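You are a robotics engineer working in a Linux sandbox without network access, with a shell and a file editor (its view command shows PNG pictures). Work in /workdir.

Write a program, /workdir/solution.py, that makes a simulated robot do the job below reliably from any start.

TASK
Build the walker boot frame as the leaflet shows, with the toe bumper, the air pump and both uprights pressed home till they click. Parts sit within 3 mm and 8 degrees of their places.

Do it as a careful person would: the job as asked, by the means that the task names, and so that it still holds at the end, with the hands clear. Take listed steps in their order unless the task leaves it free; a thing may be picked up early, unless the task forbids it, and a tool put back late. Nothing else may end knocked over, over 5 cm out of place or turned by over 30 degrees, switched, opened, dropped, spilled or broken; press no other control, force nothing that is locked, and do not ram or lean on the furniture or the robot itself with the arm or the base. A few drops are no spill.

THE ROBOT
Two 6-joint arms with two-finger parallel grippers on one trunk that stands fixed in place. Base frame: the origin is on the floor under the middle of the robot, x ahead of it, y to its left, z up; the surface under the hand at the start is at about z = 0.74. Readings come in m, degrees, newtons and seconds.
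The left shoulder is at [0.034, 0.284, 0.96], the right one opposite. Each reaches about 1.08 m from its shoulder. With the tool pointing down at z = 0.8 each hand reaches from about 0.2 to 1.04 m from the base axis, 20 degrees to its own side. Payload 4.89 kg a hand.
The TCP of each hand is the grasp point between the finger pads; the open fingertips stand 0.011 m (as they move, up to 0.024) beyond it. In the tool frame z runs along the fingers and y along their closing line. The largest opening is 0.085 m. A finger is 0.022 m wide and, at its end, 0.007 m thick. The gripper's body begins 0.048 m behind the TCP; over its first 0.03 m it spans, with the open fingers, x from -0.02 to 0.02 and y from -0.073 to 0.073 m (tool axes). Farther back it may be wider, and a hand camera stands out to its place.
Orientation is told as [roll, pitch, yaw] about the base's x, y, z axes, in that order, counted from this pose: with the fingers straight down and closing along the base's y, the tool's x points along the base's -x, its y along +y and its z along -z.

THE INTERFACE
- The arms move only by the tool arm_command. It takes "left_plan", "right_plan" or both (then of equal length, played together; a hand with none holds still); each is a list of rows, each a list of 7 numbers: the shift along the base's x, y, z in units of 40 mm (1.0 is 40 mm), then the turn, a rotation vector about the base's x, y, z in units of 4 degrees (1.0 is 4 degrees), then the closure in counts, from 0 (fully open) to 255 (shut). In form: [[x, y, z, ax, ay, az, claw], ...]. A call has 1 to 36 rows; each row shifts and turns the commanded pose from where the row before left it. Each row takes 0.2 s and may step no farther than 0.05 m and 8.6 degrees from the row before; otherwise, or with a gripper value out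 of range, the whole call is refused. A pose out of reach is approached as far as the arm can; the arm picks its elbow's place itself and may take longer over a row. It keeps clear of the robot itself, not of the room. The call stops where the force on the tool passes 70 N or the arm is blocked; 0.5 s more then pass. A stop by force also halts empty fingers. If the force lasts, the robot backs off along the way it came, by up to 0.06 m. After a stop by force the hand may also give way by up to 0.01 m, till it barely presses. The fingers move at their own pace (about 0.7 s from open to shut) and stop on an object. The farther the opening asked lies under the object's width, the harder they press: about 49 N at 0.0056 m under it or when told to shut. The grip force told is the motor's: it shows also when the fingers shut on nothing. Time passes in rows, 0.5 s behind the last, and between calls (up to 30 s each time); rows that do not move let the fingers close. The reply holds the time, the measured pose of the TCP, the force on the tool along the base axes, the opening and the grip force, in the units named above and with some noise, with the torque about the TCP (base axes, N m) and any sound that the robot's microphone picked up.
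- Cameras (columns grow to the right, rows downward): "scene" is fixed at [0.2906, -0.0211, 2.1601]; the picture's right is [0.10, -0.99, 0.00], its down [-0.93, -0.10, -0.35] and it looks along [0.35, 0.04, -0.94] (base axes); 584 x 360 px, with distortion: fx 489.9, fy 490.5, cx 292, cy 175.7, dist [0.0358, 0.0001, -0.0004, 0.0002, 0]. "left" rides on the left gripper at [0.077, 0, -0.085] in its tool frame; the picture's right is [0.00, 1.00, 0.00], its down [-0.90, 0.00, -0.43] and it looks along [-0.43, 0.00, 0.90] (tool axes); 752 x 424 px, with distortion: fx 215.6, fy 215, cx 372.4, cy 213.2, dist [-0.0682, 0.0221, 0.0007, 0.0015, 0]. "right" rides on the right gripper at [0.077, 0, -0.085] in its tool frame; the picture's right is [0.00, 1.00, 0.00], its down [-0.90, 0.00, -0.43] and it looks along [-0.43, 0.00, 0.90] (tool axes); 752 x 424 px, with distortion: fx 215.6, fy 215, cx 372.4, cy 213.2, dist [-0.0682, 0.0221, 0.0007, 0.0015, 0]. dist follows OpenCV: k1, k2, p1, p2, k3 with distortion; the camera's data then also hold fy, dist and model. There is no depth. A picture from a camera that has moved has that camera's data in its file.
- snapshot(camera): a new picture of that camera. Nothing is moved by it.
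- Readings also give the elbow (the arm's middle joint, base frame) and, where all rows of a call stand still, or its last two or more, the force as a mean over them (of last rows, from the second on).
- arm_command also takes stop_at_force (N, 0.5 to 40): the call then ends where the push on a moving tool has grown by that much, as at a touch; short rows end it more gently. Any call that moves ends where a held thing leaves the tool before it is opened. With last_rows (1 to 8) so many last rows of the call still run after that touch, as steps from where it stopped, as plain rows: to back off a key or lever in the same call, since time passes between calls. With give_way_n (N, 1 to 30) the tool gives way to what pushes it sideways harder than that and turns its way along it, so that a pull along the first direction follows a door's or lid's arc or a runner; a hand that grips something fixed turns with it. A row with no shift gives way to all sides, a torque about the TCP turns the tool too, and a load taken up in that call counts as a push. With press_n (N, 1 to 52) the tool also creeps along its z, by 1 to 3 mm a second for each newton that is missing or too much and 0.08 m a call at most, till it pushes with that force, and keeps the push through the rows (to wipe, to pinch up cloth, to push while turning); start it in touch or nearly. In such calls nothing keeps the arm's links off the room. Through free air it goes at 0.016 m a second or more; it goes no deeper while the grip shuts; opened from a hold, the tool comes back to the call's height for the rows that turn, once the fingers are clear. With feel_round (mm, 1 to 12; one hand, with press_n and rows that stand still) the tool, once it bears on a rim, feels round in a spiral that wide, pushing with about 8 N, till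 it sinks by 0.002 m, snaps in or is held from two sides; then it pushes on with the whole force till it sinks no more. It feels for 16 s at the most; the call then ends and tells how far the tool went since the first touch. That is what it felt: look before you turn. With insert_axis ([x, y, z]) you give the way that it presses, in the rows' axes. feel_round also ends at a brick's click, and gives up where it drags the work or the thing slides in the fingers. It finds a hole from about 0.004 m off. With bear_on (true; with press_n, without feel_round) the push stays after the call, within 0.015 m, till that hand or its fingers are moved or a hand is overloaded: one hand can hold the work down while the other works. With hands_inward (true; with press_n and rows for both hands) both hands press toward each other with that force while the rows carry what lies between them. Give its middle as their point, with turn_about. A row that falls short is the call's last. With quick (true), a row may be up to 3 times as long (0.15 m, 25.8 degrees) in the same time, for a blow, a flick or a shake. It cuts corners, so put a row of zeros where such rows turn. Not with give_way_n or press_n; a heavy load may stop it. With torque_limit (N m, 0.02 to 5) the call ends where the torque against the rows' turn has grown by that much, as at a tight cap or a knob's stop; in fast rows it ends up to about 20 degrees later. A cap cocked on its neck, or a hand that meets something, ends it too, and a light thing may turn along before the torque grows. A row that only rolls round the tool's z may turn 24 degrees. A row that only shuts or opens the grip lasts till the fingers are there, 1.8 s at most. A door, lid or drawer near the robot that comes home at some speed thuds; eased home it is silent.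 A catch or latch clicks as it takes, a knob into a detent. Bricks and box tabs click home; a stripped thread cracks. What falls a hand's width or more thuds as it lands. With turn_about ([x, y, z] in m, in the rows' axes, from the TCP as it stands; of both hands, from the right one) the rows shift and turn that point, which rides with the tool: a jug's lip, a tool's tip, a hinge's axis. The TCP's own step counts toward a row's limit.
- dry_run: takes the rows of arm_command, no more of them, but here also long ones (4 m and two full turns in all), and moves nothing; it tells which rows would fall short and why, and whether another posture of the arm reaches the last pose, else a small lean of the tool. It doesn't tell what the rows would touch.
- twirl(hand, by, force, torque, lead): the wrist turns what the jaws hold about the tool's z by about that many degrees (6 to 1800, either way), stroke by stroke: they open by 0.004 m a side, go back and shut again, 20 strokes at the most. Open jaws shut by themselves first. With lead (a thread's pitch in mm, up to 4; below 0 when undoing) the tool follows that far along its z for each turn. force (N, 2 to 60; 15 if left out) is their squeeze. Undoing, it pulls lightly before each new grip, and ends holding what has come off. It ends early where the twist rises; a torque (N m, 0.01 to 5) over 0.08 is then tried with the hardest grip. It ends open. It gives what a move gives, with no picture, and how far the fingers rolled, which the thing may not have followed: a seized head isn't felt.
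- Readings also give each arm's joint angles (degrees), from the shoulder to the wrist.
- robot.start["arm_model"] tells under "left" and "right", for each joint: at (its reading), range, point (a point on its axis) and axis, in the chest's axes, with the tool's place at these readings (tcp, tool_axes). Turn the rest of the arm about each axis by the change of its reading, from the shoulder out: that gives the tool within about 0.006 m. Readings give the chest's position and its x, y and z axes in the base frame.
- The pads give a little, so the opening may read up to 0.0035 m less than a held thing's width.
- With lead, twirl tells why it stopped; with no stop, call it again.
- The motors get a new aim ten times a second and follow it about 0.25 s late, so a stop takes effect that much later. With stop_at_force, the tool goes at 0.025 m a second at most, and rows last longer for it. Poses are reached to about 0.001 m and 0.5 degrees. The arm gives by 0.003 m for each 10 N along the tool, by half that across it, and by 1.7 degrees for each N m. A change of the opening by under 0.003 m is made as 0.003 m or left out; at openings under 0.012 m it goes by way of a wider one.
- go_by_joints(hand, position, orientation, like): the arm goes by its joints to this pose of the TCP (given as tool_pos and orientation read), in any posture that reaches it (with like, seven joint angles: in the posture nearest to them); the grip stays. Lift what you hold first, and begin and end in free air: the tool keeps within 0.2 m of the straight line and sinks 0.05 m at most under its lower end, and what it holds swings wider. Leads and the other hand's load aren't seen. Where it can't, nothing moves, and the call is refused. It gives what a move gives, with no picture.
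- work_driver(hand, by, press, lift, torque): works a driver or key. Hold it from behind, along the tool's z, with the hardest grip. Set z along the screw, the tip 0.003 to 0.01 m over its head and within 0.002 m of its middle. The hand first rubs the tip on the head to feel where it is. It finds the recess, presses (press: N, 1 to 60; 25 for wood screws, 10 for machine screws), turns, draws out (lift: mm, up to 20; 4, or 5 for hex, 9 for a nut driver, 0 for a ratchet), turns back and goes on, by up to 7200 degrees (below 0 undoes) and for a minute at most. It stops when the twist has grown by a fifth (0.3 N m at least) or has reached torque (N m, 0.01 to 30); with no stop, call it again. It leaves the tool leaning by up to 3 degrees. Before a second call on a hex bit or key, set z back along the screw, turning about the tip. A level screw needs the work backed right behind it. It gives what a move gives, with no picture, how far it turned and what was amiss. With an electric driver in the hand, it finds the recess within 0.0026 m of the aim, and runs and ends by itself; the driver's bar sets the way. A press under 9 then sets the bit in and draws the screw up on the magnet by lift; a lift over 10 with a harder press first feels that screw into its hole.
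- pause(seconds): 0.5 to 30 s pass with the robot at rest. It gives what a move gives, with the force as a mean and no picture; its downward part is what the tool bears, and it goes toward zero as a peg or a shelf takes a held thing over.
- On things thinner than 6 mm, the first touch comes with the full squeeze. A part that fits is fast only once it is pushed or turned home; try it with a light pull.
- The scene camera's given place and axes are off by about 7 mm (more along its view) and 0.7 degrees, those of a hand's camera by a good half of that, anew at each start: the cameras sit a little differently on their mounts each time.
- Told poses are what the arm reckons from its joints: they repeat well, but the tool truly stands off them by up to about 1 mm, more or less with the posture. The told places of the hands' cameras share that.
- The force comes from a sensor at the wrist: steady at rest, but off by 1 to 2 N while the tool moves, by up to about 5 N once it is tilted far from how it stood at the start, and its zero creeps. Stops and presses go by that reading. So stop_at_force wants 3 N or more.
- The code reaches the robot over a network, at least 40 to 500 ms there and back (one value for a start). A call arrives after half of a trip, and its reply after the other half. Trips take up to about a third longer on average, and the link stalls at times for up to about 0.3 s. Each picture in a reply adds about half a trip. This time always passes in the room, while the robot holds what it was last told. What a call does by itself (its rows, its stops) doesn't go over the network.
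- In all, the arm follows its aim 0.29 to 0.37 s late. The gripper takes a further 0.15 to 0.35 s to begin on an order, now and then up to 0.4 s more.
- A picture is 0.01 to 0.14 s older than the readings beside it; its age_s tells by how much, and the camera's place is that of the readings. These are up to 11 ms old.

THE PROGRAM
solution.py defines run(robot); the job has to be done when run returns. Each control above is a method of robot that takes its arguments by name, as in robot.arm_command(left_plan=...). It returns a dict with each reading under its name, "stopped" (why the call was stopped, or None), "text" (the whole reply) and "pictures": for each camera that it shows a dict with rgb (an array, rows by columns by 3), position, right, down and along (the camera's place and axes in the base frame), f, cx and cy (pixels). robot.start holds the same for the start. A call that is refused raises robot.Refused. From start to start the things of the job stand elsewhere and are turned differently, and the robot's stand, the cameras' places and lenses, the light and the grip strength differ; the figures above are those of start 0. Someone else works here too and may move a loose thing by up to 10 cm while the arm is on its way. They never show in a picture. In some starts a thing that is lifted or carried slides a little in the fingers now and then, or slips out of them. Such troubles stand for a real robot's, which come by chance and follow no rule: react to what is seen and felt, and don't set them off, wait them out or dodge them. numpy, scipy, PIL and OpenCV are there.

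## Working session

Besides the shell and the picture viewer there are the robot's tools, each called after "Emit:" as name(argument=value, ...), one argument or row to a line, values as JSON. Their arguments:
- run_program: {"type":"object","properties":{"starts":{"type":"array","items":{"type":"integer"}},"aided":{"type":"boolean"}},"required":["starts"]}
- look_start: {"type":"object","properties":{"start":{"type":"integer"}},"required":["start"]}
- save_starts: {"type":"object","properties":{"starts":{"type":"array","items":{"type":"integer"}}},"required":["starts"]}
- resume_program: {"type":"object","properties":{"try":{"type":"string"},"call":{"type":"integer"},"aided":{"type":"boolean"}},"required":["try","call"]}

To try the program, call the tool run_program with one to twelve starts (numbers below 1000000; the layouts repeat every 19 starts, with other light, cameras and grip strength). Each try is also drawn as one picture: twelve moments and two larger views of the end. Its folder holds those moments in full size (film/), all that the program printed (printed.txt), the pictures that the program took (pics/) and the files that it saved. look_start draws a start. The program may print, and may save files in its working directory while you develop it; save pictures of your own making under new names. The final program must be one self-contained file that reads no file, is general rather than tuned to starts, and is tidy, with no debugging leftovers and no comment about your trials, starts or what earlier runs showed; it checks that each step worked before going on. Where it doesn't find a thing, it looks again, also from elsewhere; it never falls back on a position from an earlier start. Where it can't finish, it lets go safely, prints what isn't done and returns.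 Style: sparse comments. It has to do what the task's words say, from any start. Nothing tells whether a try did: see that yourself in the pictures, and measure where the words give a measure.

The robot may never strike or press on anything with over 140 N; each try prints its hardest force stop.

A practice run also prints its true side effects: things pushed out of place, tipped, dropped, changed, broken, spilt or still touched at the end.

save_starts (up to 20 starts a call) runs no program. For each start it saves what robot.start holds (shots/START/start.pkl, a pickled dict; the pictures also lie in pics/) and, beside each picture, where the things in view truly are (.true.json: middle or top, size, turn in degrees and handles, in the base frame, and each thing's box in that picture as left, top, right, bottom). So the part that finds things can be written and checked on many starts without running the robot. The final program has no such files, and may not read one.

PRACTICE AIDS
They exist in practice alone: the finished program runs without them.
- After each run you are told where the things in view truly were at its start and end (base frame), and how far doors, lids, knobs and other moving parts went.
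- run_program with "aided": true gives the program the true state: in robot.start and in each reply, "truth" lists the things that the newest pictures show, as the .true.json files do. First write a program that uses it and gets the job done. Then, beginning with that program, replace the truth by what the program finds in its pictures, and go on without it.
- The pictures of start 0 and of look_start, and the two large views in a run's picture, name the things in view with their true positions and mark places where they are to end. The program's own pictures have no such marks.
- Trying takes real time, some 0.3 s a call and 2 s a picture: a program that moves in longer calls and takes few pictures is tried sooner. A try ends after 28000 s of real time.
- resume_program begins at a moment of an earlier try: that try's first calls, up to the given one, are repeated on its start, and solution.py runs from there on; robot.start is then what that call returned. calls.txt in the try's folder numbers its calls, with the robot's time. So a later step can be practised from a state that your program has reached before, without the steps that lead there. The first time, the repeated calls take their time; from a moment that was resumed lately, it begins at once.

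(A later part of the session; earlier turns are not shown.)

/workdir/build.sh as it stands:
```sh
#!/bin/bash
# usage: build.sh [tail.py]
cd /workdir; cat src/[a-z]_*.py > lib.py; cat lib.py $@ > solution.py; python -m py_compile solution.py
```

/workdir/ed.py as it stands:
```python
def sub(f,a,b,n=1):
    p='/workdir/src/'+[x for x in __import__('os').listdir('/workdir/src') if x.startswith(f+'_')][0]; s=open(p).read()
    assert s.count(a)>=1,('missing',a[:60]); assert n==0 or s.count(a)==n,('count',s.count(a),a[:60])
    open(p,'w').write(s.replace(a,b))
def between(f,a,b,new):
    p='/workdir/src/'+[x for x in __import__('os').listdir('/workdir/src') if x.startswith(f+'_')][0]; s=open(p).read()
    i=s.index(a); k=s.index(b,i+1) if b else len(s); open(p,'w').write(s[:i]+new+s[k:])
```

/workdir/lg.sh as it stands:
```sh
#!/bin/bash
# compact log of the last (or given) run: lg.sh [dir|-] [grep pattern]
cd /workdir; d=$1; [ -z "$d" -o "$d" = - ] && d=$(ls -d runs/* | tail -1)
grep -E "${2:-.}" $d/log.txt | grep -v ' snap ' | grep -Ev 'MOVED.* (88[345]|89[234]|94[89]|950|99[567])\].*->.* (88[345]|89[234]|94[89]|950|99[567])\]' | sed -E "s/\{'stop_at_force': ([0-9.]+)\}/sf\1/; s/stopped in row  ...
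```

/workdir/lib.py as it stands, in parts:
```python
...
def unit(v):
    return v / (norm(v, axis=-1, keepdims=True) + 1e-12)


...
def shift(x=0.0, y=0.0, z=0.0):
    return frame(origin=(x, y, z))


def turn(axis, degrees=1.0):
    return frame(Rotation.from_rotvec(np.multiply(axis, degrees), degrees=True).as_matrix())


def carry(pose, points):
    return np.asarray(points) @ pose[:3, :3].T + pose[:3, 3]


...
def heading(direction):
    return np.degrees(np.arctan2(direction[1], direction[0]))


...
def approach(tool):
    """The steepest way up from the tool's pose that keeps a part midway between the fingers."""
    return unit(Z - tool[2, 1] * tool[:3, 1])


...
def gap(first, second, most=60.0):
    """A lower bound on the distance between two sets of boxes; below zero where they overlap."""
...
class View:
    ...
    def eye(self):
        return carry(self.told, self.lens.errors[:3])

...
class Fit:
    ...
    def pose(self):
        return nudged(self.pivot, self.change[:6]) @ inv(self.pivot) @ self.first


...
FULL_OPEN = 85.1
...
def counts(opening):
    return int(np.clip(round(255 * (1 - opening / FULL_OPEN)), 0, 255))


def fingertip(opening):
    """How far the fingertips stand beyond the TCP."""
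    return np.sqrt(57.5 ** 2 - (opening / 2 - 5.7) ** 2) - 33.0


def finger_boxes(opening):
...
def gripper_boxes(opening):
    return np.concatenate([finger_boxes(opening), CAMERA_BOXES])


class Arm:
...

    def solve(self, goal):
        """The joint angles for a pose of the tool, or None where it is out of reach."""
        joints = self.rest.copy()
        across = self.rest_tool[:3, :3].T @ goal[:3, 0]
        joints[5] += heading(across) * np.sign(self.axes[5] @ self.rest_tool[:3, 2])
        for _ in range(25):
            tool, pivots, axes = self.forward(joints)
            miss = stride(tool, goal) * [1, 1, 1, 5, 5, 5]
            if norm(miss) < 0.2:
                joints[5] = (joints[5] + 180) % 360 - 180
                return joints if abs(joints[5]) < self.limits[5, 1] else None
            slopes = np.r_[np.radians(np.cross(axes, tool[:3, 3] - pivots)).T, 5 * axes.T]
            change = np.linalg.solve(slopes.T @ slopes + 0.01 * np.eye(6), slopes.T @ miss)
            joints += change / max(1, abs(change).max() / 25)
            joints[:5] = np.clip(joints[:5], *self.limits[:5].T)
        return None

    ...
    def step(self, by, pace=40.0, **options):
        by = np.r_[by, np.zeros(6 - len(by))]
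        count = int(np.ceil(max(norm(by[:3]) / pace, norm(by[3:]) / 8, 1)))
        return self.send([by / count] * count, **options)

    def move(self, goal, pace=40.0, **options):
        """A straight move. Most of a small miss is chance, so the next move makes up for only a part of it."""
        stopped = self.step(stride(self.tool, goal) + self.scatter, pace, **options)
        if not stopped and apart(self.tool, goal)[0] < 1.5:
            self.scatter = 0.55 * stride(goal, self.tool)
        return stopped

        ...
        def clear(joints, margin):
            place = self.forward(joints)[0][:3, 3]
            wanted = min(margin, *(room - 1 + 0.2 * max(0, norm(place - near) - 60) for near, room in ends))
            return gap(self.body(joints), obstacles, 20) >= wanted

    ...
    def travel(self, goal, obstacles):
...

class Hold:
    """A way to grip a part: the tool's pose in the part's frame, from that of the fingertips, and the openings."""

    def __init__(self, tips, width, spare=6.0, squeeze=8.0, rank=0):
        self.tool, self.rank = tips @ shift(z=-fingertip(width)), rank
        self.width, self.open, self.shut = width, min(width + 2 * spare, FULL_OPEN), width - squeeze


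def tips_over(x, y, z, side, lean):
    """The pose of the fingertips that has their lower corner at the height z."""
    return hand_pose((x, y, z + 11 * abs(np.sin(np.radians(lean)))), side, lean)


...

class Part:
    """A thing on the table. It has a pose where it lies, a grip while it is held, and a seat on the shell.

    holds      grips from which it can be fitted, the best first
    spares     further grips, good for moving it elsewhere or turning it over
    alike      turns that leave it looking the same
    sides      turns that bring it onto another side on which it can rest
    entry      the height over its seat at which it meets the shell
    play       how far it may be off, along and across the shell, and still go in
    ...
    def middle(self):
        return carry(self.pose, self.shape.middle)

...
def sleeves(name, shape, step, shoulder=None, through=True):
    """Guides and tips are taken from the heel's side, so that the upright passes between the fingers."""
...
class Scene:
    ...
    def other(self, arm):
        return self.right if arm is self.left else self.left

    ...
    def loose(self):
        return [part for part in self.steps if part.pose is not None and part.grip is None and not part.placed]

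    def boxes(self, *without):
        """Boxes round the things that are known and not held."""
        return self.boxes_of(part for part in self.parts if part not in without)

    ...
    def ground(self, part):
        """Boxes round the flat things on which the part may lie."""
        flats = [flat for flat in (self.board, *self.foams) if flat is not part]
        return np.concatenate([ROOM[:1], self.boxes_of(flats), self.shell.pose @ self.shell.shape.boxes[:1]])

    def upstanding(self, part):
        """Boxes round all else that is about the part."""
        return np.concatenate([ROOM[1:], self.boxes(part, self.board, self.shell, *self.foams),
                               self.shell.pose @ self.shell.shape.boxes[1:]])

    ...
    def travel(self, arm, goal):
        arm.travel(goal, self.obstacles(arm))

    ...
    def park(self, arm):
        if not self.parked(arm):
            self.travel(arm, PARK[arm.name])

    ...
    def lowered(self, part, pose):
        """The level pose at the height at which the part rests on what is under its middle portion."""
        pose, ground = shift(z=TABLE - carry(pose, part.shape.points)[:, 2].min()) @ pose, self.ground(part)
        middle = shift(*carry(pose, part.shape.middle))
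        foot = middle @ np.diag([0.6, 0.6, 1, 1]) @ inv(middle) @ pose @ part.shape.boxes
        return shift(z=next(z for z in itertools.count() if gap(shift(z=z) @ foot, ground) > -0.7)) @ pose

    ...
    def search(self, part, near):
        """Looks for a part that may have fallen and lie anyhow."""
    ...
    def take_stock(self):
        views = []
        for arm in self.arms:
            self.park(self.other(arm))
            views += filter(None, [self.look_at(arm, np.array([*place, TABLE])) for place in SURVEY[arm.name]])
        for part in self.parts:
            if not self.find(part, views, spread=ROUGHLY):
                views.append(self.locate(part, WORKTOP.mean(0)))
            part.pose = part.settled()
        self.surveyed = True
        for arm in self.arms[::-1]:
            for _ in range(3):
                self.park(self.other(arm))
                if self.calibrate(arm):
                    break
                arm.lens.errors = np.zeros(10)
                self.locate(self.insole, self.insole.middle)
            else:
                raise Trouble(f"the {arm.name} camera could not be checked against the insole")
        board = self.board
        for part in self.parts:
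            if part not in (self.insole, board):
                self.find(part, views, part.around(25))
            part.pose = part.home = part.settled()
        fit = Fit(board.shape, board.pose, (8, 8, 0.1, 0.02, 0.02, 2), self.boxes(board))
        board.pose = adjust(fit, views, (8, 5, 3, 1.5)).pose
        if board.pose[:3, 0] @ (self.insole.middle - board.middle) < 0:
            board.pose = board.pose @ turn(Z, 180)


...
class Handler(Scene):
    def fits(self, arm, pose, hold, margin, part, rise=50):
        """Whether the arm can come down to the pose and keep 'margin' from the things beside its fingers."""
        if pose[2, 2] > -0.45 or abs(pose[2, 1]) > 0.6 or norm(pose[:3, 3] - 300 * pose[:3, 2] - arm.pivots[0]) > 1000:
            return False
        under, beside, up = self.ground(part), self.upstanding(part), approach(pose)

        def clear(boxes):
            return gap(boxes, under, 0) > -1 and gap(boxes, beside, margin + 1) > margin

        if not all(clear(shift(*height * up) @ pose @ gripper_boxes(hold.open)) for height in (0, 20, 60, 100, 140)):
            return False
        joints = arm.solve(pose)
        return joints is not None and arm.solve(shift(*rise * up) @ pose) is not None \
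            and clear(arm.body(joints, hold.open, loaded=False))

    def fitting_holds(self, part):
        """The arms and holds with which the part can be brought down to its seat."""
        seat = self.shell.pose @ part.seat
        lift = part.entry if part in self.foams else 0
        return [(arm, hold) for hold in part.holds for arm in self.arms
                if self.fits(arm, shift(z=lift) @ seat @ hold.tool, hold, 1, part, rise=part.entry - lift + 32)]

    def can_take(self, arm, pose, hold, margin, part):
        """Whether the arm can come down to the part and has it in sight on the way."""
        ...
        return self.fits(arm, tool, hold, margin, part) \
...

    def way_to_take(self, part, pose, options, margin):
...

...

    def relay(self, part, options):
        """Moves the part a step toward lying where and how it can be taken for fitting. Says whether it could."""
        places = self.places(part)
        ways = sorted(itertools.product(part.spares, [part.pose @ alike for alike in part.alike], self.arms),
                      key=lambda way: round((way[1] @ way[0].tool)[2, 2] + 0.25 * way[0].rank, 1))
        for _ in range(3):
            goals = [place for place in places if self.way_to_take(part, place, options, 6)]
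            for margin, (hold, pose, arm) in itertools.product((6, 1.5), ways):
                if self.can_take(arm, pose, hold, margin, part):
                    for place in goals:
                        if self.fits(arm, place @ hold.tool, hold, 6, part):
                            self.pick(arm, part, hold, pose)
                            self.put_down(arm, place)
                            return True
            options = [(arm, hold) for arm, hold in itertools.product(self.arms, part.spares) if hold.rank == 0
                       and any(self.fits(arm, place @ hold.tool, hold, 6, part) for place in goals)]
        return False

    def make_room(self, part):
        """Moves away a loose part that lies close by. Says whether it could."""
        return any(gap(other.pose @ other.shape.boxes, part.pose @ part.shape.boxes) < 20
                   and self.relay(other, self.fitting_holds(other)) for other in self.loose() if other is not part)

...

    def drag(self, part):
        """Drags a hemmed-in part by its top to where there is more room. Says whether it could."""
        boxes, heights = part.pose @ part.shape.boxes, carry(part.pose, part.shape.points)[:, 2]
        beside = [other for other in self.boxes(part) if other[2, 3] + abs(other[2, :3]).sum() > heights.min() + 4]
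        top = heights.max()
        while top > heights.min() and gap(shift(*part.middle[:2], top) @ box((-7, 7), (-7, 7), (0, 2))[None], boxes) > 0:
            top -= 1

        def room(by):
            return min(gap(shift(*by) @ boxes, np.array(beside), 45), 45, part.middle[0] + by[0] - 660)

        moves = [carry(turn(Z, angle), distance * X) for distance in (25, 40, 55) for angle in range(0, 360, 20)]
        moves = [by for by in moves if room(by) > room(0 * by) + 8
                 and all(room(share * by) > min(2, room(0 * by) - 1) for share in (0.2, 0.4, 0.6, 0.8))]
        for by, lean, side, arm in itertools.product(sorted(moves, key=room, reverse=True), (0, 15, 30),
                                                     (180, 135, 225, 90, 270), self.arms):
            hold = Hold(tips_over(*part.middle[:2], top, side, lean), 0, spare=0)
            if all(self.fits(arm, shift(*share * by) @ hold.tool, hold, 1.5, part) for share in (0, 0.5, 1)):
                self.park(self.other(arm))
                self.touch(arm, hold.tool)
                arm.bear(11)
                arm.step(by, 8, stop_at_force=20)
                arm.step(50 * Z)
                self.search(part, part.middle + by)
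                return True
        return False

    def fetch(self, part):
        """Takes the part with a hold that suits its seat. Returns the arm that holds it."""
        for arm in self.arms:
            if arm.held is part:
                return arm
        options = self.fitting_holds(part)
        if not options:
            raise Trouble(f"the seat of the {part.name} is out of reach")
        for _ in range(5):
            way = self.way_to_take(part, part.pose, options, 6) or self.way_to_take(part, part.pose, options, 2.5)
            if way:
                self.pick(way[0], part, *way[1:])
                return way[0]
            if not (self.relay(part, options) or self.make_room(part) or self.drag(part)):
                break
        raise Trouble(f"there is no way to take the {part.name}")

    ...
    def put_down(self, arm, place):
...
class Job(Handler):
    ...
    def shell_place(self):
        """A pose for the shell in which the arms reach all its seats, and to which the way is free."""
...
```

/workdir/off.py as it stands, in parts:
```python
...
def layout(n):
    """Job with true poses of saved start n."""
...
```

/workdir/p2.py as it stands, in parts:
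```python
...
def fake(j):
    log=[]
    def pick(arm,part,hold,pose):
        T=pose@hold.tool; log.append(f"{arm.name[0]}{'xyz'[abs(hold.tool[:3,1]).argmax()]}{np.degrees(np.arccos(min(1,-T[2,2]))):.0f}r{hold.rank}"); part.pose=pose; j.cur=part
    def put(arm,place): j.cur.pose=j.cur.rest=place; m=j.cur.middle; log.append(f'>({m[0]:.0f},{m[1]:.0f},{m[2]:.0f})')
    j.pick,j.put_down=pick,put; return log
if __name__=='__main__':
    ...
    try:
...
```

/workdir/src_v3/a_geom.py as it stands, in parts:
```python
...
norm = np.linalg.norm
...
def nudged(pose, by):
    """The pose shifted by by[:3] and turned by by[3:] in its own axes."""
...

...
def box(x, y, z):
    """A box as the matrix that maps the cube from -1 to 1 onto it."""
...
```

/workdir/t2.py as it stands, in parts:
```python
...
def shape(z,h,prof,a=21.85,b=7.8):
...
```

```bash
cd /workdir && W=175 ./lg.sh runs/039_start1026 '^#|>>|<<|!!|truth AT toe' | sed -n '12,75p'
```

```text
#193 t324.8 L n10 [35.7 75.9 -0.4][-2 1 -70] c75 -> [857.8 144.4 1081.9] F[0 0.0 -0.5] w59.7 g0.1 
>> retrieve bumper
>> search bumper 
#195 t328.6 L n13 [-298.4 335.9 -81.7][5 9 60] c75 -> [559.6 480.6 1000.4] F[0.3 0.3 -0.7] w59.7 g0.1 
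#196 t332.4 R n13 [329.6 309.9 -53.5] c75 -> [890.3 -170.6 946.9] F[-0.8 -0.8 0.5] w60.3 g0.0 
#198 t334.8 R n3 [-6.2 73.7 -82.5] c75 -> [884.0 -96.6 864.4] F[-0.4 -0.4 0.3] w60.3 g0.1 
#200 t336.8 R n4 [-54.0 -0.2 1.4][0 -30 0] c75 -> [830.0 -97.7 866.0] F[1.0 0.2 1.4] w60.3 g0.1 
#202 t339.7 R n9 [11.5 -19.6 -0.2][3 2 60] c75 -> [841.5 -117.2 865.6] F[-0.7 0.4 -0.5] w60.3 g0.2 
#204 t342.7 R n9 [23.9 -0.1 -0.1][-0 3 60] c75 -> [865.1 -117.0 865.0] F[-1.0 -1.4 -0.9] w60.3 g0.0 
>> work_out bumper 
<< work_out [872.1 -99.0 740.2][0 0 -101.3] sup0.89 n469
>> fit_part bumper
>> relay bumper 
>> drag bumper
#206 t358.4 R n17 [8.3 17.0 -40.9][-43 10 -114] c255 -> [873.7 -100.1 824.4] F[-0.5 -0.6 0] w0.0 g30.9 
#207 t360.5 R n1 [-0.3 0.1 -31.3] c255 sf4 -> [873.9 -100.2 799.9] F[0 -0.3 1.4] w0.0 g31.6 TOUCH 
#208 t361.6 R n1 [0.1 0.1 -4.3] c255 -> [873.8 -100.2 799.4] F[-2.3 -0.9 7.7] w0.0 g28.3 
#209 t363.1 R n5 [6.9 -39.4 0] c255 sf20 -> [876.2 -113.7 799.6] F[-0.7 -0.9 1.5] w0.0 g31.4 stopped in row 3 (right hand): the force on the tool passed its limit at 70 N (the
#210 t364.4 R n2 [0 0.0 50.0] c255 -> [876.0 -113.1 849.4] F[-0.4 -0.4 -0.3] w0.0 g31.4 
>> search bumper 
#211 t365.8 R n3 [7.8 -26.3 96.6] c75 -> [883.7 -140.1 945.7] F[-1.0 -0.1 -0.4] w60.9 g0.0 
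#213 t368.2 R n3 [-1.4 44.7 -81.8] c75 -> [882.4 -95.1 864.3] F[-0.2 -0.8 0.1] w60.9 g0.1 
#215 t370.4 R n5 [-53.9 -0.4 2.0][0 -30 0] c75 -> [827.6 -95.7 866.0] F[0.4 0.1 0.9] w60.9 g0.0 
#217 t373.4 R n9 [12.9 20.8 0.1][-3 2 -60] c75 -> [840.9 -74.4 866.2] F[0.7 -0.4 1.4] w60.9 g0.0 
#219 t377.1 R n12 [11.2 -112.7 -53.1][71 20 -30] c75 -> [852.5 -187.7 813.0] F[-0.9 -0.2 -0.7] w60.9 g0.1 
>> work_out bumper 
<< work_out [872.2 -98.8 740.3][0 0 -101.2] sup0.80 n457
>> relay bumper 
>> drag bumper
#221 t391.7 R n17 [20.5 87.8 12.0][-41 -34 83] c255 -> [872.5 -99.4 825.4] F[0 -0.2 0.4] w0.0 g28.3 
#222 t393.9 R n1 [0.5 -0.5 -31.4] c255 sf4 -> [873.6 -99.9 799.9] F[-0.2 -0.2 1.5] w0.0 g29.4 TOUCH 
#223 t394.9 R n1 [0 0 -4.5] c255 -> [873.4 -99.9 799.2] F[-2.9 -1.1 8.4] w0.0 g28.6 
#224 t397.4 R n5 [6.9 -39.4 0] c255 sf20 -> [880.3 -139.4 794.8] F[-0.8 0.2 0.4] w0.0 g29.0 
#225 t398.6 R n2 [0 0.0 50.0] c255 -> [880.3 -139.6 845.0] F[-0.6 -0.1 -0.2] w0.0 g29.0 
>> search bumper 
#226 t400.1 R n3 [3.1 0.3 101.8] c75 -> [883.1 -139.1 946.9] F[-0.3 -0.1 -0.6] w60.3 g0.1 
#228 t402.4 R n3 [-0.7 46.0 -82.9] c75 -> [882.8 -93.3 863.9] F[-0.5 -0.5 0.5] w60.3 g0.1 
#230 t404.7 R n5 [-54.4 0.1 2.4][0 -30 0] c75 -> [828.4 -93.1 867.2] F[0.5 0.4 0.8] w60.3 g0.1 
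#232 t407.6 R n9 [12.1 20.5 -0.9][-3 2 -60] c75 -> [840.9 -72.8 865.3] F[0 -0.2 1.1] w60.3 g0.2 
#234 t411.5 R n14 [11.2 -112.6 -51.9][71 21 -30] c75 -> [851.5 -185.3 813.7] F[-0.7 -0.5 0.1] w60.0 g0.0 
>> work_out bumper 
<< work_out [873.0 -97.1 740.1][0 0 -100.5] sup0.82 n453
>> relay bumper 
>> drag bumper
#236 t426.6 R n17 [22.6 87.4 11.1][-41 -34 83] c255 -> [874.2 -97.5 825.3] F[-0.6 -0.2 0.1] w0.0 g28.6 
#237 t429.0 R n1 [-0.1 -0.4 -31.5] c255 sf4 -> [873.9 -98.1 799.8] F[-0.1 0.1 1.2] w0.0 g28.7 TOUCH 
#238 t430.0 R n1 [0.1 0.1 -4.5] c255 -> [873.9 -98.1 799.3] F[-2.0 -0.9 6.8] w0.0 g29.1 
#239 t432.4 R n5 [6.9 -39.4 0] c255 sf20 -> [881.0 -137.5 795.1] F[-0.7 -0.8 0.4] w0.0 g28.6 
#240 t433.7 R n2 [0 0.0 50.0] c255 -> [881.2 -137.5 845.5] F[-0.8 0 -0.5] w0.0 g28.5 
>> search bumper 
#241 t435.2 R n3 [3.3 0.2 101.3] c75 -> [884.2 -137.2 946.8] F[-0.3 -0.3 -0.5] w60.3 g0.0 
 truth AT toe bumper [876.0 -98.0 758.0] -99/0
#243 t437.6 R n3 [21.6 42.2 -78.6][-0 -15 -0] c75 -> [906.3 -95.7 868.1] F[-0.2 0.2 0.3] w60.3 g0.1 
#245 t440.7 R n9 [-15.3 -19.6 -2.8][11 -13 59] c75 -> [890.8 -115.3 865.0] F[-0.3 0.3 -0.1] w60.3 g0.0 
#247 t443.9 R n10 [-3.2 46.3 -1.7][-33 2 58] c75 -> [887.3 -68.7 863.7] F[-0.5 -0.2 0] w60.3 g0.0 
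#249 t446.0 R n5 [-22.3 39.7 -29.1][-26 -15 1] c75 -> [865.0 -28.5 834.5] F[-0.2 -0.6 1.1] w60.3 g0.0 
>> work_out bumper 
<< work_out [874.8 -97.0 740.4][0 0.0 -99.1] sup0.82 n443
>> relay bumper 
>> drag bumper
#251 t461.3 R n19 [11.2 -69.5 -9.7][40 -12 -115] c255 -> [876.7 -98.4 824.0] F[0 -0.3 0.1] w0.0 g26.4 
#252 t463.5 R n1 [-0.5 0.4 -30.2] c255 sf4 -> [876.3 -98.1 799.8] F[-1.0 -0.2 1.0] w0.0 g25.7 TOUCH 
#253 t464.5 R n1 [-0.2 0 -4.5] c255 -> [876.3 -98.1 799.3] F[-2.4 -0.5 6.7] w0.0 g28.3 
#254 t465.6 R n1 [-0.5 0 -2.0] c255 -> [876.3 -98.2 799.1] F[-0.5 -1.3 10.5] w0.0 g28.5 
```

```bash
cd /workdir && grep -E 'passed its limit|blocked' runs/039_start1026/log.txt | sed -E 's/ T\[[^]]*\]//' | cut -c1-420; W=150 ./lg.sh runs/039_start1026 'stop_at_force.: 20|truth AT toe|!!' | tail -22
```

```text
#209 t363.1 R n5 [6.9 -39.4 0.0][0 0 0] c255 {'stop_at_force': 20} -> [876.2 -113.7 799.6] F[-0.7 -0.9 1.5] w0.0 g31.4 stopped in row 3 (right hand): the force on the tool passed its limit at 70 N (the readings are from after the stop); the commanded pose is now the measured one  
#255 t467.1 R n5 [6.9 -39.4 0.0][0 0 0] c255 {'stop_at_force': 20} -> [876.5 -108.3 799.2] F[-5.2 -1.1 11.3] w0.0 g28.4 stopped in row 3 (right hand): the force on the tool passed its limit at 142 N (the readings are from after the stop); the commanded pose is now the measured one  
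#444 t900.7 R n4 [-4.3 -24.6 0.0][0 0 0] c255 {'stop_at_force': 20} -> [876.2 -144.6 797.4] F[-1.5 0.4 2.8] w0.0 g27.8 stopped in row 4 (right hand): the force on the tool passed its limit at 70 N (the readings are from after the stop); the commanded pose is now the measured one  
!! Trouble: there is no way to take the bumper.
#302 t575.4 R n4 [-4.3 -24.6 0] c255 sf20 -> [874.9 -153.0 800.4] F[1.0 -0.1 13.4] w0.0 g32.0 
#318 t611.6 R n4 [-4.3 -24.6 0] c255 sf20 -> [875.3 -153.7 799.9] F[1.2 -0.6 15.9] w0.0 g31.2 
#333 t647.0 R n4 [-4.3 -24.6 0] c255 sf20 -> [875.5 -152.7 799.2] F[-0.3 -0.6 13.1] w0.0 g31.0 
 truth AT toe bumper [879.0 -128.0 756.0] 170/90
#349 t683.9 R n4 [-4.3 -24.6 0] c255 sf20 -> [876.1 -151.6 799.6] F[1.0 -0.6 15.2] w0.0 g30.2 
#365 t721.6 R n4 [-4.3 -24.6 0] c255 sf20 -> [874.3 -152.0 797.3] F[-3.7 0.3 13.0] w0.0 g31.8 
!! Trouble: there is no way to take the bumper.
#398 t797.2 R n4 [-4.3 -24.6 0] c255 sf20 -> [875.0 -150.4 798.8] F[-2.7 1.2 14.1] w0.0 g30.9 
#413 t831.7 R n4 [-4.3 -24.6 0] c255 sf20 -> [874.7 -150.8 796.0] F[-2.3 -1.0 7.8] w0.0 g30.1 
#428 t865.9 R n4 [-4.3 -24.6 0] c255 sf20 -> [875.5 -150.4 796.3] F[-3.0 -0.5 7.7] w0.0 g23.3 
#444 t900.7 R n4 [-4.3 -24.6 0] c255 sf20 -> [876.2 -144.6 797.4] F[-1.5 0.4 2.8] w0.0 g27.8 stopped in row 4 (right hand): the force on the tool pass
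#460 t935.4 R n4 [-4.3 -24.6 0] c255 sf20 -> [874.1 -150.9 795.5] F[-3.3 -0.8 11.5] w0.0 g31.6 
!! Trouble: there is no way to take the bumper.
#493 t1010.1 R n4 [-4.3 -24.6 0] c255 sf20 -> [874.6 -149.9 795.9] F[-2.6 -0.9 8.5] w0.0 g31.3 
 truth AT toe bumper [880.0 -125.0 756.0] 165/90
#509 t1044.3 R n4 [-4.3 -24.6 0] c255 sf20 -> [874.7 -148.6 797.8] F[-3.3 1.9 13.0] w0.0 g30.9 
#524 t1078.5 R n4 [-4.3 -24.6 0] c255 sf20 -> [875.8 -149.1 795.6] F[-3.5 0.2 7.1] w0.0 g31.5 
#540 t1114.1 R n4 [-4.3 -24.6 0] c255 sf20 -> [875.3 -147.7 796.4] F[-4.6 1.6 12.0] w0.0 g29.4 
#556 t1149.5 R n4 [-4.3 -24.6 0] c255 sf20 -> [875.5 -147.1 796.5] F[-3.3 1.1 10.6] w0.0 g31.4 
!! Trouble: there is no way to take the bumper.
!! STOPPED the bumper could not be put in its place
```

```bash
cd /workdir && cat > /tmp/e1.py <<'EOF'
from ed import *
between('g','''    def drag(self, part):''','''    def fetch(self, part):''','')
sub('g','''            if not (self.relay(part, options) or self.make_room(part) or self.drag(part)):''','''            if not (self.relay(part, options) or self.make_room(part)):''')
EOF
python /tmp/e1.py; ./build.sh
cat > p5.py <<'EOF'
"""p5.py N: a part is moved by up to 10 cm just before it is taken; can it be fetched?"""
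import off,time,sys,pickle,re
from lib import *
from p2 import fake
from multiprocessing import Pool
def one(seed):
    rng=np.random.default_rng(seed); j=off.layout(seed%19); log=fake(j)
    if hasattr(j,'push'):
        def push(arm,part,start,by): log.append('push(%.0f,%.0f)'%tuple(by[:2])); part.pose=shift(*by)@part.pose
        j.push=push
    j.shell.pose=j.shell_place(); out=[]
    for p in j.steps:
        if p is not j.insole and p not in j.uprights and re.search(sys.argv[2],p.name):
            keep=[(q.pose,q.rest) for q in j.steps]; others=j.boxes(p)
            for _ in range(999):
                d=carry(turn(Z,rng.uniform(0,360)),rng.uniform(55,100)*X); m=p.middle
                P=shift(*m+d)@turn(Z,rng.uniform(-12,12))@shift(*-m)@p.pose
                if gap(P@p.shape.boxes,others)>4 and carry(P,p.shape.points)[:,0].min()>620: break
            p.pose=P; log.clear(); g=gap(P@p.shape.boxes,others); m=p.middle
            try: j.fetch(p); out.append((p.name,'push' if 'push' in ''.join(log) else 'ok'))
            except Trouble as e: out.append((p.name,'%d (%.0f,%.0f) gap %.0f shell %.0f %s'%(seed,*m[:2],g,gap(P@p.shape.boxes,j.shell.pose@j.shell.shape.boxes),''.join(log))))
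            for q,k in zip(j.steps,keep): q.pose,q.rest=k
        p.placed=True
    return out
if __name__=='__main__':
    t=time.time()
    with Pool(2) as P: R=sum(P.map(one,range(int(sys.argv[1])),1),[])
    for n,r in R:
        if r not in('ok','push'): print(n,r)
    print(len(R),'cases',sum(r=='ok' for _,r in R),'ok',sum(r=='push' for _,r in R),'pushed','%.0fs'%(time.time()-t))
EOF
export OMP_NUM_THREADS=1; timeout 570 python p5.py 38 .
```

```text
yellow wedge 2 (1095,449) gap 60 shell 60 
yellow wedge 7 (1062,423) gap 60 shell 60 
bumper 13 (882,-99) gap 6 shell 6 
yellow wedge 16 (1023,511) gap 60 shell 60 
yellow wedge 21 (1097,448) gap 60 shell 60 
pump 22 (1167,236) gap 60 shell 60 
yellow wedge 24 (1003,328) gap 25 shell 60 
yellow wedge 26 (1005,489) gap 60 shell 60 
yellow wedge 33 (981,374) gap 60 shell 60 
418 cases 409 ok 0 pushed 78s
```

```bash
cd /workdir && for d in runs/038_*; do echo == $d; grep -E 'LEFT-TOOL|<< work_out|Trouble' $d/log.txt | grep -v 'n3 \[0.0 0.0 0.0\]' | grep -v 'held thing left' | sed -E 's/ T\[[^]]*\]//; s/ F\[[^]]*\]//' | cut -c1-130 | uniq | head -7; done; cat p3.py
```

```text
== runs/038_start1023
== runs/038_start1024
#438 t712.0 L n17 [222.5 78.4 258.2][-0 0 12] c231  -> [833.6 106.0 1070.2] w7.9 g0.0 LEFT-TOOL {'heard': 'thud'} 
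<< work_out [794.8 99.2 747.0][90.0 -0.0 118.2] sup0.58 n516
!! Trouble: the far tip does not go on.
== runs/038_start1025
== runs/038_start1026
!! Trouble: the bumper is not where it was.
<< work_out [872.2 -99.0 740.3][-0.0 -0.0 -101.4] sup0.77 n468
!! Trouble: there is no way to take the bumper.
<< work_out [872.4 -98.0 740.3][-0.0 -0.0 -103.1] sup0.84 n427
!! Trouble: there is no way to take the bumper.
<< work_out [872.3 -97.9 740.3][-0.0 -0.0 -103.1] sup0.83 n437
!! Trouble: there is no way to take the bumper.
== runs/038_start1028
!! Trouble: something is in the way of the far tip.
<< work_out [984.9 -230.9 738.6][-0.0 -0.0 -55.2] sup0.74 n338
== runs/038_start1029
== runs/038_start1031
== runs/038_start1032
!! Trouble: the shell is not where it was.
!! Trouble: the left arm finds no free way.
"""p3.py part-regex trials: offline planning from fallen poses"""
import off,time,sys,re,collections
from p2 import fake
from lib import *
rng=np.random.default_rng(1); N=int(sys.argv[2]); V='v' in sys.argv[3:]; INSIDE_='in' in sys.argv[3:]
RESTS={'pump':{'up':np.eye(4),'side':turn(X,108)},'bumper':{'up':np.eye(4),'back':turn(Y,-90),'top':turn(X,180)},'far upright':{'flat':np.eye(4)},
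 'green wedge':{'up':np.eye(4)},'red wedge':{'up':np.eye(4)}}
for k in('far wide guide','near narrow guide','far tip'): RESTS[k]={'up':np.eye(4),'side':turn(X,90),'end':turn(Y,90)}
RESTS['far tip']['down']=turn(X,180)
for name,R in RESTS.items():
    if not re.search(sys.argv[1],name): continue
    for rn,rot in R.items():
        ok=0; bad=[]; t=time.time()
        for i in range(N):
            j=off.layout(int(rng.integers(19))); j.shell.pose=shift(895,80,740)@turn(Z,-78); log=fake(j)
            p=[q for q in j.steps if q.name==name][0]
            for q in j.steps[:j.steps.index(p)]: q.placed=True
            lo,hi={'pump':((760,170),(1030,380)),'bumper':((790,-250),(990,-20)),'green wedge':((700,200),(980,500)),'red wedge':((660,200),(900,500))}.get(name,((660,-260),(1000,260)))
            while 1:
                at=rng.uniform(lo,hi); z=740
                if INSIDE_: at=carry(j.shell.pose,(rng.uniform(-110,110),rng.uniform(-25,25),0))[:2]
                P=turn(Z,rng.uniform(0,360))@rot@shift(*-p.shape.middle); P=shift(*at,z-carry(P,p.shape.points)[:,2].min())@P
                for dz in ((40,49,58,67) if INSIDE_ else (0,8)):
                    Q=shift(z=dz+.2)@P
                    if gap(Q@p.shape.boxes,j.boxes(p))>0: break
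                else: continue
                break
            p.pose=p.rest=Q
            try: j.fetch(p); ok+=1; V and print('  ',at.round(),''.join(log))
            except Trouble as e: bad.append('(%.0f,%.0f,%.0f)'%(*at,heading(Q[:3,0]))+str(len(log)//2))
        print(name,rn,f'{ok}/{N}',' '.join(bad[:9]),'%.0fs each'%((time.time()-t)/N),flush=True)
```

```bash
cd /workdir && cat > /tmp/e1.py <<'EOF'
from ed import *
sub('g','''    def fetch(self, part):''','''    def push(self, arm, part, start, by):
        self.park(self.other(arm))
        arm.claw = counts(0)
        self.travel(arm, shift(z=50) @ start)
        if not arm.move(start, stop_at_force=4):
            arm.step(by, stop_at_force=4)
            arm.step(-4 * unit(by))
        arm.step(50 * Z)
        self.search(part, part.middle + by)

    def shove(self, part, by, height):
        """Pushes the part with the shut fingers, this high over its foot. Says whether there was room for that."""
        boxes, around, way = part.pose @ part.shape.boxes, self.boxes(part), unit(by)
        rooms = [gap(shift(*share * by + 2 * Z) @ boxes, around, 1) for share in np.linspace(0, 1, 7)]
        if min(rooms) < rooms[0] - 0.7 or part.middle[0] + by[0] < 680:
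            return False
        level = carry(part.pose, part.shape.points)[:, 2].min() + height
        for lean, side, arm in itertools.product((10, 0, 20, 30), (180, 90, 270, 135, 225, 0), self.arms):
            hold, back = Hold(tips_over(*part.middle[:2], level, heading(way) + side, lean), 0, spare=0), 10
            while gap(shift(*-back * way) @ hold.tool @ finger_boxes(0), boxes) < 3:
                back += 2
            start = shift(*-back * way) @ hold.tool
            if all(self.fits(arm, shift(*share * (by + 5 * way)) @ start, hold, 1.5, part) for share in (0, 0.5, 1)):
                self.push(arm, part, start, by + 5 * way)
                return True
        return False

    def push_free(self, part):
        """Pushes a part that cannot be gripped where it lies to where it can. Says whether it could."""
        def grippable(pose, margin):
            return self.way_to_take(part, pose, itertools.product(self.arms, holds), margin)

        if part is self.bumper and part.pose[2, 2] < 0.7:
            toward_foot = -part.pose[:3, 0 if part.pose[2, 2] < -0.7 else 2]
            return self.shove(part, 42 * unit(toward_foot * [1, 1, 0]), 26)
        holds = [hold for hold in part.spares if hold.rank == 0]
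        moves = (carry(turn(Z, angle), distance * X) for distance in (30, 55, 80) for angle in range(0, 360, 30))
        return not grippable(part.pose, 6) \\
            and any(grippable(shift(*by) @ part.pose, 10) and self.shove(part, by, 2.5) for by in moves)

    def fetch(self, part):''')
sub('g','''            if not (self.relay(part, options) or self.make_room(part)):''','''            if not (self.relay(part, options) or self.make_room(part) or self.push_free(part)):''')
EOF
python /tmp/e1.py; ./build.sh
python - <<'EOF'
s=open('/workdir/p2.py').read()
s=s.replace("    j.pick,j.put_down=pick,put;","""    def push(arm,part,start,by):
        log.append('push(%.0f,%.0f)'%tuple(by[:2])); part.pose=shift(*by-5*unit(by))@part.pose
        if part is j.bumper and part.pose[2,2]<.7: m=part.middle; part.pose=part.rest=shift(m[0],m[1],740)@turn(Z,heading(part.pose[:3,1])-90)
    j.push=push; j.pick,j.put_down=pick,put;""")
open('/workdir/p2.py','w').write(s)
s=open('/workdir/p5.py').read()
i=s.index("    if hasattr(j,'push')"); k=s.index("    j.shell.pose=j.shell_place()")
open('/workdir/p5.py','w').write(s[:i]+s[k:])
s=open('/workdir/p3.py').read()
s=s.replace("ok+=1; V","ok+=1; pushed+='push' in ''.join(log); V").replace("ok=0; bad","ok=pushed=0; bad").replace("f'{ok}/{N}'","f'{ok}/{N} pushed {pushed}'")
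open('/workdir/p3.py','w').write(s)
EOF
export OMP_NUM_THREADS=1; timeout 570 python p5.py 38 'yellow|bumper|pump'
```

```text
pump 0 (1138,277) gap 60 shell 60 
yellow wedge 13 (1083,245) gap 55 shell 60 
pump 18 (1122,356) gap 60 shell 60 
yellow wedge 32 (1064,383) gap 60 shell 60 
114 cases 106 ok 4 pushed 47s
```

```bash
cd /workdir && export OMP_NUM_THREADS=1; (timeout 560 python p3.py 'narrow|tip|upright' 14 > /tmp/o1.txt &  timeout 560 python p3.py 'narrow|tip' 10 in > /tmp/o2.txt; wait); cat /tmp/o1.txt; echo inside; cat /tmp/o2.txt
```

```text
far upright flat 11/14 pushed 1 (851,-58,-75)0 (961,-95,8)0 (962,211,-35)0 2s each
near narrow guide up 12/14 pushed 0 (993,-69,91)0 (982,158,103)0 2s each
near narrow guide side 11/14 pushed 1 (991,215,53)0 (952,-100,125)0 (990,176,4)0 4s each
near narrow guide end 11/14 pushed 0 (992,167,-62)0 (987,-55,-89)0 (837,219,-79)0 3s each
far tip up 12/14 pushed 0 (996,49,-152)0 (977,62,160)0 2s each
far tip side 11/14 pushed 1 (852,227,7)0 (1000,53,143)0 (988,131,166)0 4s each
far tip end 12/14 pushed 0 (951,200,-160)0 (929,237,-27)0 3s each
far tip down 11/14 pushed 0 (965,254,120)0 (998,104,21)0 (969,61,70)0 6s each
inside
near narrow guide up 5/10 pushed 0 (884,122,48)0 (896,134,101)0 (877,73,-136)0 (908,80,53)0 (896,150,69)0 5s each
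near narrow guide side 6/10 pushed 0 (921,36,101)0 (872,93,-132)0 (885,106,-121)0 (871,142,113)0 6s each
near narrow guide end 3/10 pushed 0 (909,82,106)0 (902,160,145)0 (913,109,-135)0 (912,107,72)0 (896,112,137)0 (918,86,103)0 (902,147,6)0 8s each
far tip up 8/10 pushed 0 (885,140,140)0 (901,97,56)0 2s each
far tip side 4/10 pushed 0 (878,140,167)0 (871,93,-26)0 (876,163,33)0 (908,-18,-88)0 (914,-21,-59)0 (878,57,19)0 6s each
far tip end 5/10 pushed 0 (901,130,-91)0 (895,75,-165)0 (905,132,-175)0 (877,152,158)0 (926,-18,-60)0 6s each
far tip down 1/10 pushed 0 (902,-26,172)0 (864,130,172)0 (881,98,-67)0 (907,131,-14)0 (901,-25,-139)0 (929,-23,-48)0 (888,92,-105)0 (892,104,57)0 (908,89,-129)0 7s each
```

```bash
cd /workdir && cat > p6.py <<'EOF'
"""p6.py N [why]: small parts fallen into or behind the shell; offline planning"""
import off,time,sys,collections
from p2 import fake
from lib import *
from multiprocessing import Pool
def case(seed):
    rng=np.random.default_rng(seed); j=off.layout(seed%19); j.shell.pose=shift(895,80,740)@turn(Z,-78)
    p=j.sleeves[[0,2,4][seed%3]]
    for q in j.steps[:j.steps.index(p)]: q.placed=True
    k=rng.choice(4,p=[.12,.7,.06,.12]); rot=[np.eye(4),turn(X,90),turn(Y,90),turn(X,180)][k]
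    while 1:
        loc=(rng.uniform(-100,110),rng.uniform(-30,30),0) if seed%4 else (rng.uniform(-110,110),rng.uniform(65,120),0)
        at=carry(j.shell.pose,loc)[:2]; yaw=rng.uniform(0,180)
        P=j.lowered(p,shift(*at)@turn(Z,yaw-78)@rot@shift(*-p.shape.middle))
        if gap(P@p.shape.boxes,j.upstanding(p))>0 and gap(P@p.shape.boxes,j.boxes(p))>-1: break
    p.pose=p.rest=P
    return j,p,'%d %s %s at(%.0f,%.0f) yaw%.0f'%(seed,p.name[4:8],['up','side','end','down'][k],*loc[:2],yaw)
def one(seed):
    j,p,tag=case(seed); log=fake(j); t=time.process_time()
    try: j.fetch(p); return 'push' if 'push' in ''.join(log) else 'ok',tag,time.process_time()-t
    except Trouble: pass
    c=collections.Counter()
    for h,al,a in itertools.product(p.spares,p.alike,j.arms):
        T=p.pose@al@h.tool
        if T[2,2]>-.45 or abs(T[2,1])>.6: continue
        U,B=j.ground(p),j.upstanding(p)
        if not all(gap(b,U,0)>-1 and gap(b,B,3)>1.5 for b in (shift(*z*approach(T))@T@gripper_boxes(h.open) for z in (0,20,60,100,140))): continue
        c['reach' if a.solve(T) is None or a.solve(shift(*50*approach(T))@T) is None else 'arm' if not j.fits(a,T,h,1.5,p) else 'sight' if not j.can_take(a,p.pose@al,h,1.5,p) else 'good']+=1
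    return 'bad',tag+' '+str(dict(c))+''.join(log),time.process_time()-t
if __name__=='__main__':
    with Pool(2) as P: R=P.map(one,range(int(sys.argv[1])),1)
    if 'why' in sys.argv: print(*[t for r,t,_ in R if r=='bad'],sep='\n')
    print('inside',collections.Counter(r for i,(r,*_) in enumerate(R) if i%4),'behind',collections.Counter(r for i,(r,*_) in enumerate(R) if not i%4),'cpu max %.0f'%max(r[2] for r in R))
EOF
export OMP_NUM_THREADS=1; timeout 570 python p6.py 48 why
```

```text
0 wide side at(69,115) yaw109 {'reach': 336}
1 narr side at(-35,-5) yaw149 {}
2 tip side at(-37,19) yaw17 {}
4 narr down at(2,119) yaw15 {'reach': 320}
5 tip side at(70,1) yaw51 {'reach': 28}
6 wide side at(-28,-8) yaw67 {}
7 narr side at(88,17) yaw41 {'reach': 32}
8 tip side at(107,83) yaw142 {'reach': 68}
10 narr down at(-56,20) yaw27 {}
11 tip side at(5,6) yaw5 {}
12 wide side at(-85,114) yaw154 {'reach': 264}
14 tip end at(-24,12) yaw155 {}
15 wide side at(71,-9) yaw8 {'reach': 96}
16 narr side at(-69,103) yaw28 {'reach': 80}
17 tip end at(-55,-7) yaw77 {}
18 wide side at(51,-13) yaw15 {'reach': 40}
19 narr side at(94,-14) yaw11 {'reach': 48}
20 tip side at(107,103) yaw81 {'reach': 128}
21 wide side at(27,13) yaw16 {'reach': 12}
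22 narr side at(-31,-17) yaw143 {}
23 tip side at(35,-22) yaw20 {}
24 wide side at(14,96) yaw157 {'reach': 120}
25 narr side at(-13,-7) yaw25 {}
26 tip side at(-51,-26) yaw128 {}
27 wide side at(-58,-12) yaw170 {}
28 narr end at(85,107) yaw6 {'reach': 588, 'arm': 4}
30 wide side at(-47,9) yaw162 {}
31 narr down at(42,-28) yaw9 {}
32 tip side at(16,86) yaw58 {'reach': 52}
33 wide side at(24,-8) yaw136 {}
35 tip side at(-4,26) yaw170 {}
36 wide side at(-22,114) yaw73 {'reach': 120}
37 narr side at(-33,-3) yaw177 {}
38 tip side at(-48,13) yaw114 {}
39 wide side at(22,17) yaw27 {}
40 narr side at(43,117) yaw11 {'reach': 360}
41 tip down at(61,-22) yaw149 {}
42 wide side at(73,-3) yaw41 {'reach': 48}
43 narr side at(-45,-5) yaw81 {}
44 tip side at(-53,87) yaw174 {'reach': 40}
45 wide side at(11,16) yaw146 {}
46 narr down at(63,1) yaw135 {'reach': 32}
47 tip side at(58,-2) yaw19 {'reach': 36}
inside Counter({'bad': 31, 'ok': 4, 'push': 1}) behind Counter({'bad': 12}) cpu max 15
```

```bash
cd /workdir && cp -r src src_v4 && cat > /tmp/e1.py <<'EOF'
from ed import *
between('g','''    def push(self, arm, part, start, by):''','''    def fetch(self, part):''','')
sub('g','''            if not (self.relay(part, options) or self.make_room(part) or self.push_free(part)):''','''            if not (self.relay(part, options, self.plain_ways(part)) or self.make_room(part)
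                    or self.relay(part, options, self.skew_ways(part))):''')
between('g','''    def relay(self, part, options):''','''        for _ in range(3):
            goals''','''    def plain_ways(self, part):
        """Every spare hold with either arm, the steepest first."""
        return sorted(itertools.product(part.spares, [part.pose @ alike for alike in part.alike], self.arms),
                      key=lambda way: round((way[1] @ way[0].tool)[2, 2] + 0.25 * way[0].rank, 1))

    def skew_ways(self, part):
        """For a part in an awkward place: holds that are more and more askew and off its middle."""
        chance, ways = np.random.default_rng(self.picks), []
        plain = [(hold, pose, arm) for hold, pose, arm in self.plain_ways(part)
                 if hold.rank == 0 and (pose @ hold.tool)[2, 2] < -0.45 and abs((pose @ hold.tool)[2, 1]) < 0.6]
        for amount in np.linspace(0.4, 1, 30000) if plain else ():
            hold, pose, arm = plain[chance.integers(len(plain))]
            hold = skewed(part.shape, hold, amount * chance.uniform(-1, 1, 5))
            if arm.within_reach(pose @ hold.tool) and encloses(part.shape, hold) \\
                    and self.can_take(arm, pose, hold, 1.5, part):
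                ways.append((hold, pose, arm))
                if len(ways) > 5:
                    break
        return ways

    def relay(self, part, options, ways):
        """Moves the part a step toward lying where and how it can be taken for fitting. Says whether it could."""
        places = self.places(part)
''')
sub('g','''                            self.put_down(arm, place)
''','''                            self.put_down(arm, place)
                            if hold.rank == ASKEW:
                                self.search(part, part.middle)
''')
sub('g','''                   and self.relay(other, self.fitting_holds(other)) for other in self.loose() if other is not part)''','''                   and self.relay(other, self.fitting_holds(other), self.plain_ways(other))
                   for other in self.loose() if other is not part)''')
sub('g','''        if pose[2, 2] > -0.45 or abs(pose[2, 1]) > 0.6 or norm(pose[:3, 3] - 300 * pose[:3, 2] - arm.pivots[0]) > 1000:''','''        if pose[2, 2] > -0.45 or abs(pose[2, 1]) > 0.6 or not arm.within_reach(pose):''')
sub('d','''    def solve(self, goal):''','''    def within_reach(self, pose):
        """A rough test that spares the solving."""
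        return norm(pose[:3, 3] - 300 * pose[:3, 2] - self.pivots[0]) < 1000

    def solve(self, goal):''')
sub('e','''class Part:''','''def skewed(shape, hold, amounts):
    """The hold moved along the part, drawn back and turned, by amounts from -1 to 1. Closing straightens the part."""
    along, back, tilt, lean, twist = amounts * [0.35 * shape.size.max(), 7, 24, 10, 22]
    back = abs(back) + hold.width / 2 * abs(np.sin(np.radians(tilt)))
    tips = shift(*along * np.eye(3)[shape.size.argmax()]) @ hold.tool @ shift(z=fingertip(hold.width) - back)
    spare = 3.5 + 0.2 * max(abs(tilt), abs(twist))
    return Hold(nudged(tips, [0, 0, 0, tilt, lean, twist]), hold.width, spare, hold.width - hold.shut, ASKEW)


def encloses(shape, hold):
    """Whether the open fingers pass the part and both pads meet it as they close."""
    tip = fingertip(hold.width)
    pads = [box((-7, 7), (s * (hold.width / 2 - 4), s * hold.open / 2), (tip - 25, tip - 4)) for s in (-1, 1)]
    return gap(hold.tool @ gripper_boxes(round(hold.open)), shape.boxes, 3) > 2 \\
        and all(gap(hold.tool @ pad[None], shape.boxes, 1) < 0 for pad in pads)


class Part:''')
sub('e','''class Hold:''','''ASKEW = 3


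class Hold:''')
sub('e','min(width + 2 * spare, FULL_OPEN)','min(round(width + 2 * spare), FULL_OPEN)')
sub('e','gripper_boxes(round(hold.open))','gripper_boxes(hold.open)')
EOF
python /tmp/e1.py; ./build.sh; sed -n 1,60p src/a_geom.py | grep -n -A6 'def nudged'; sed -i 's/    j.push=push; j.pick/    j.search=lambda *a: log.append("push"); j.pick/' p2.py
python - <<'EOF'
import sys; sys.path.insert(0,'/workdir')
import off; from lib import *
j=off.layout(0); a=j.left; print(a.pivots.round(), a.rest_tool[:3,3])
EOF
export OMP_NUM_THREADS=1; timeout 570 python p6.py 48 why
```

```text
43:def nudged(pose, by):
44-    """The pose shifted by by[:3] and turned by by[3:] in its own axes."""
45-    return pose @ shift(*by[:3]) @ turn(by[3:])
46-
47-
48-def stride(a, b):
49-    """Shift and rotation vector from pose a to pose b, in the base's axes."""
[[  60.  420.  960.]
 [  34.  284.  960.]
 [  70.  411. 1385.]
 [ 451.  338. 1329.]
 [ 428.  213. 1329.]
 [ 526.  195. 1229.]] [ 525.7  194.6 1087. ]
0 wide side at(69,115) yaw109 {'reach': 336}
1 narr side at(-35,-5) yaw149 {}
2 tip side at(-37,19) yaw17 {}
4 narr down at(2,119) yaw15 {'reach': 320}
6 wide side at(-28,-8) yaw67 {}
7 narr side at(88,17) yaw41 {'reach': 32}
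8 tip side at(107,83) yaw142 {'reach': 68}
10 narr down at(-56,20) yaw27 {}
11 tip side at(5,6) yaw5 {}
14 tip end at(-24,12) yaw155 {}
15 wide side at(71,-9) yaw8 {'reach': 96}
16 narr side at(-69,103) yaw28 {'reach': 80}
18 wide side at(51,-13) yaw15 {'reach': 40}
19 narr side at(94,-14) yaw11 {'reach': 48}
20 tip side at(107,103) yaw81 {'reach': 128}
21 wide side at(27,13) yaw16 {'reach': 12}
22 narr side at(-31,-17) yaw143 {}
23 tip side at(35,-22) yaw20 {}
24 wide side at(14,96) yaw157 {'reach': 120}
25 narr side at(-13,-7) yaw25 {}
26 tip side at(-51,-26) yaw128 {}
27 wide side at(-58,-12) yaw170 {}
30 wide side at(-47,9) yaw162 {}
31 narr down at(42,-28) yaw9 {}
32 tip side at(16,86) yaw58 {'reach': 52}
33 wide side at(24,-8) yaw136 {}
35 tip side at(-4,26) yaw170 {}
36 wide side at(-22,114) yaw73 {'reach': 120}
37 narr side at(-33,-3) yaw177 {}
38 tip side at(-48,13) yaw114 {}
39 wide side at(22,17) yaw27 {}
40 narr side at(43,117) yaw11 {'reach': 360}
41 tip down at(61,-22) yaw149 {}
42 wide side at(73,-3) yaw41 {'reach': 48}
43 narr side at(-45,-5) yaw81 {}
44 tip side at(-53,87) yaw174 {'reach': 40}
45 wide side at(11,16) yaw146 {}
inside Counter({'bad': 27, 'ok': 5, 'push': 4}) behind Counter({'bad': 10, 'push': 2}) cpu max 19
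```

```bash
cd /workdir && cat > /tmp/t.py <<'EOF'
import sys; sys.path.insert(0,'/workdir')
from p6 import *
for seed in map(int,sys.argv[1:]):
    j,p,tag=case(seed); c=collections.Counter(); chance=np.random.default_rng(0)
    plain=[(h,P,a) for h,P,a in j.plain_ways(p) if h.rank==0 and (P@h.tool)[2,2]<-.45 and abs((P@h.tool)[2,1])<.6]
    U,B=j.ground(p),j.upstanding(p)
    for _ in range(6000):
        h,P,a=plain[chance.integers(len(plain))]; h=skewed(p.shape,h,chance.uniform(-1,1,5)); T=P@h.tool
        G=[shift(*z*approach(T))@T@gripper_boxes(h.open) for z in (0,20,60,100,140)]
        if not encloses(p.shape,h): k='encl'
        elif gap(G[0],U,0)<=-1: k='ground'
        elif gap(G[0],B,3)<=1.5: k='side%d'%np.argmin([gap(b[None],B,3) for b in G[0]])
        elif not all(gap(g,B,3)>1.5 for g in G): k='up'
        elif not a.within_reach(T): k='rough'+('!' if a.solve(T) is not None else '')
        elif a.solve(T) is None: k='reach'
        elif a.solve(shift(*50*approach(T))@T) is None: k='rise'
        elif not j.fits(a,T,h,1.5,p): k='arm'
        elif not j.can_take(a,P,h,1.5,p): k='sight'
        else: k='good'
        c[k]+=1
    print(tag,p.middle.round(),len(plain),dict(c.most_common()))
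EOF
python /tmp/t.py 15 21 39 11 0 8 40 22
```

```text
15 wide side at(71,-9) yaw8 [901.   8. 777.] 288 {'encl': 5020, 'ground': 970, 'reach': 6, 'arm': 2, 'side7': 1, 'good': 1}
21 wide side at(27,13) yaw16 [913.  56. 777.] 288 {'encl': 5020, 'ground': 977, 'side7': 2, 'side3': 1}
39 wide side at(22,17) yaw27 [917.  62. 777.] 288 {'encl': 5020, 'ground': 910, 'side3': 25, 'side7': 20, 'side2': 9, 'side1': 5, 'side6': 5, 'side5': 4, 'side9': 2}
11 tip side at(5,6) yaw5 [902.  77. 777.] 144 {'encl': 4565, 'ground': 1435}
0 wide side at(69,115) yaw109 [1022.   37.  748.] 288 {'encl': 5020, 'rough': 471, 'ground': 296, 'reach': 63, 'side4': 32, 'side8': 24, 'side10': 22, 'side5': 17, 'up': 16, 'side11': 14, 'side9': 14, 'side7': 5, 'side3': 5, 'side1': 1}
8 tip side at(107,83) yaw142 [998.  -8. 748.] 144 {'encl': 4565, 'ground': 959, 'rough': 159, 'side3': 101, 'side7': 95, 'side8': 33, 'side4': 31, 'up': 20, 'side9': 19, 'side5': 18}
40 narr side at(43,117) yaw11 [1018.   63.  748.] 288 {'encl': 4967, 'rough': 366, 'ground': 280, 'side1': 116, 'side9': 72, 'side5': 72, 'side10': 72, 'up': 18, 'side11': 15, 'side8': 11, 'side4': 6, 'reach': 5}
22 narr side at(-31,-17) yaw143 [872. 107. 777.] 288 {'encl': 4967, 'ground': 1033}
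```

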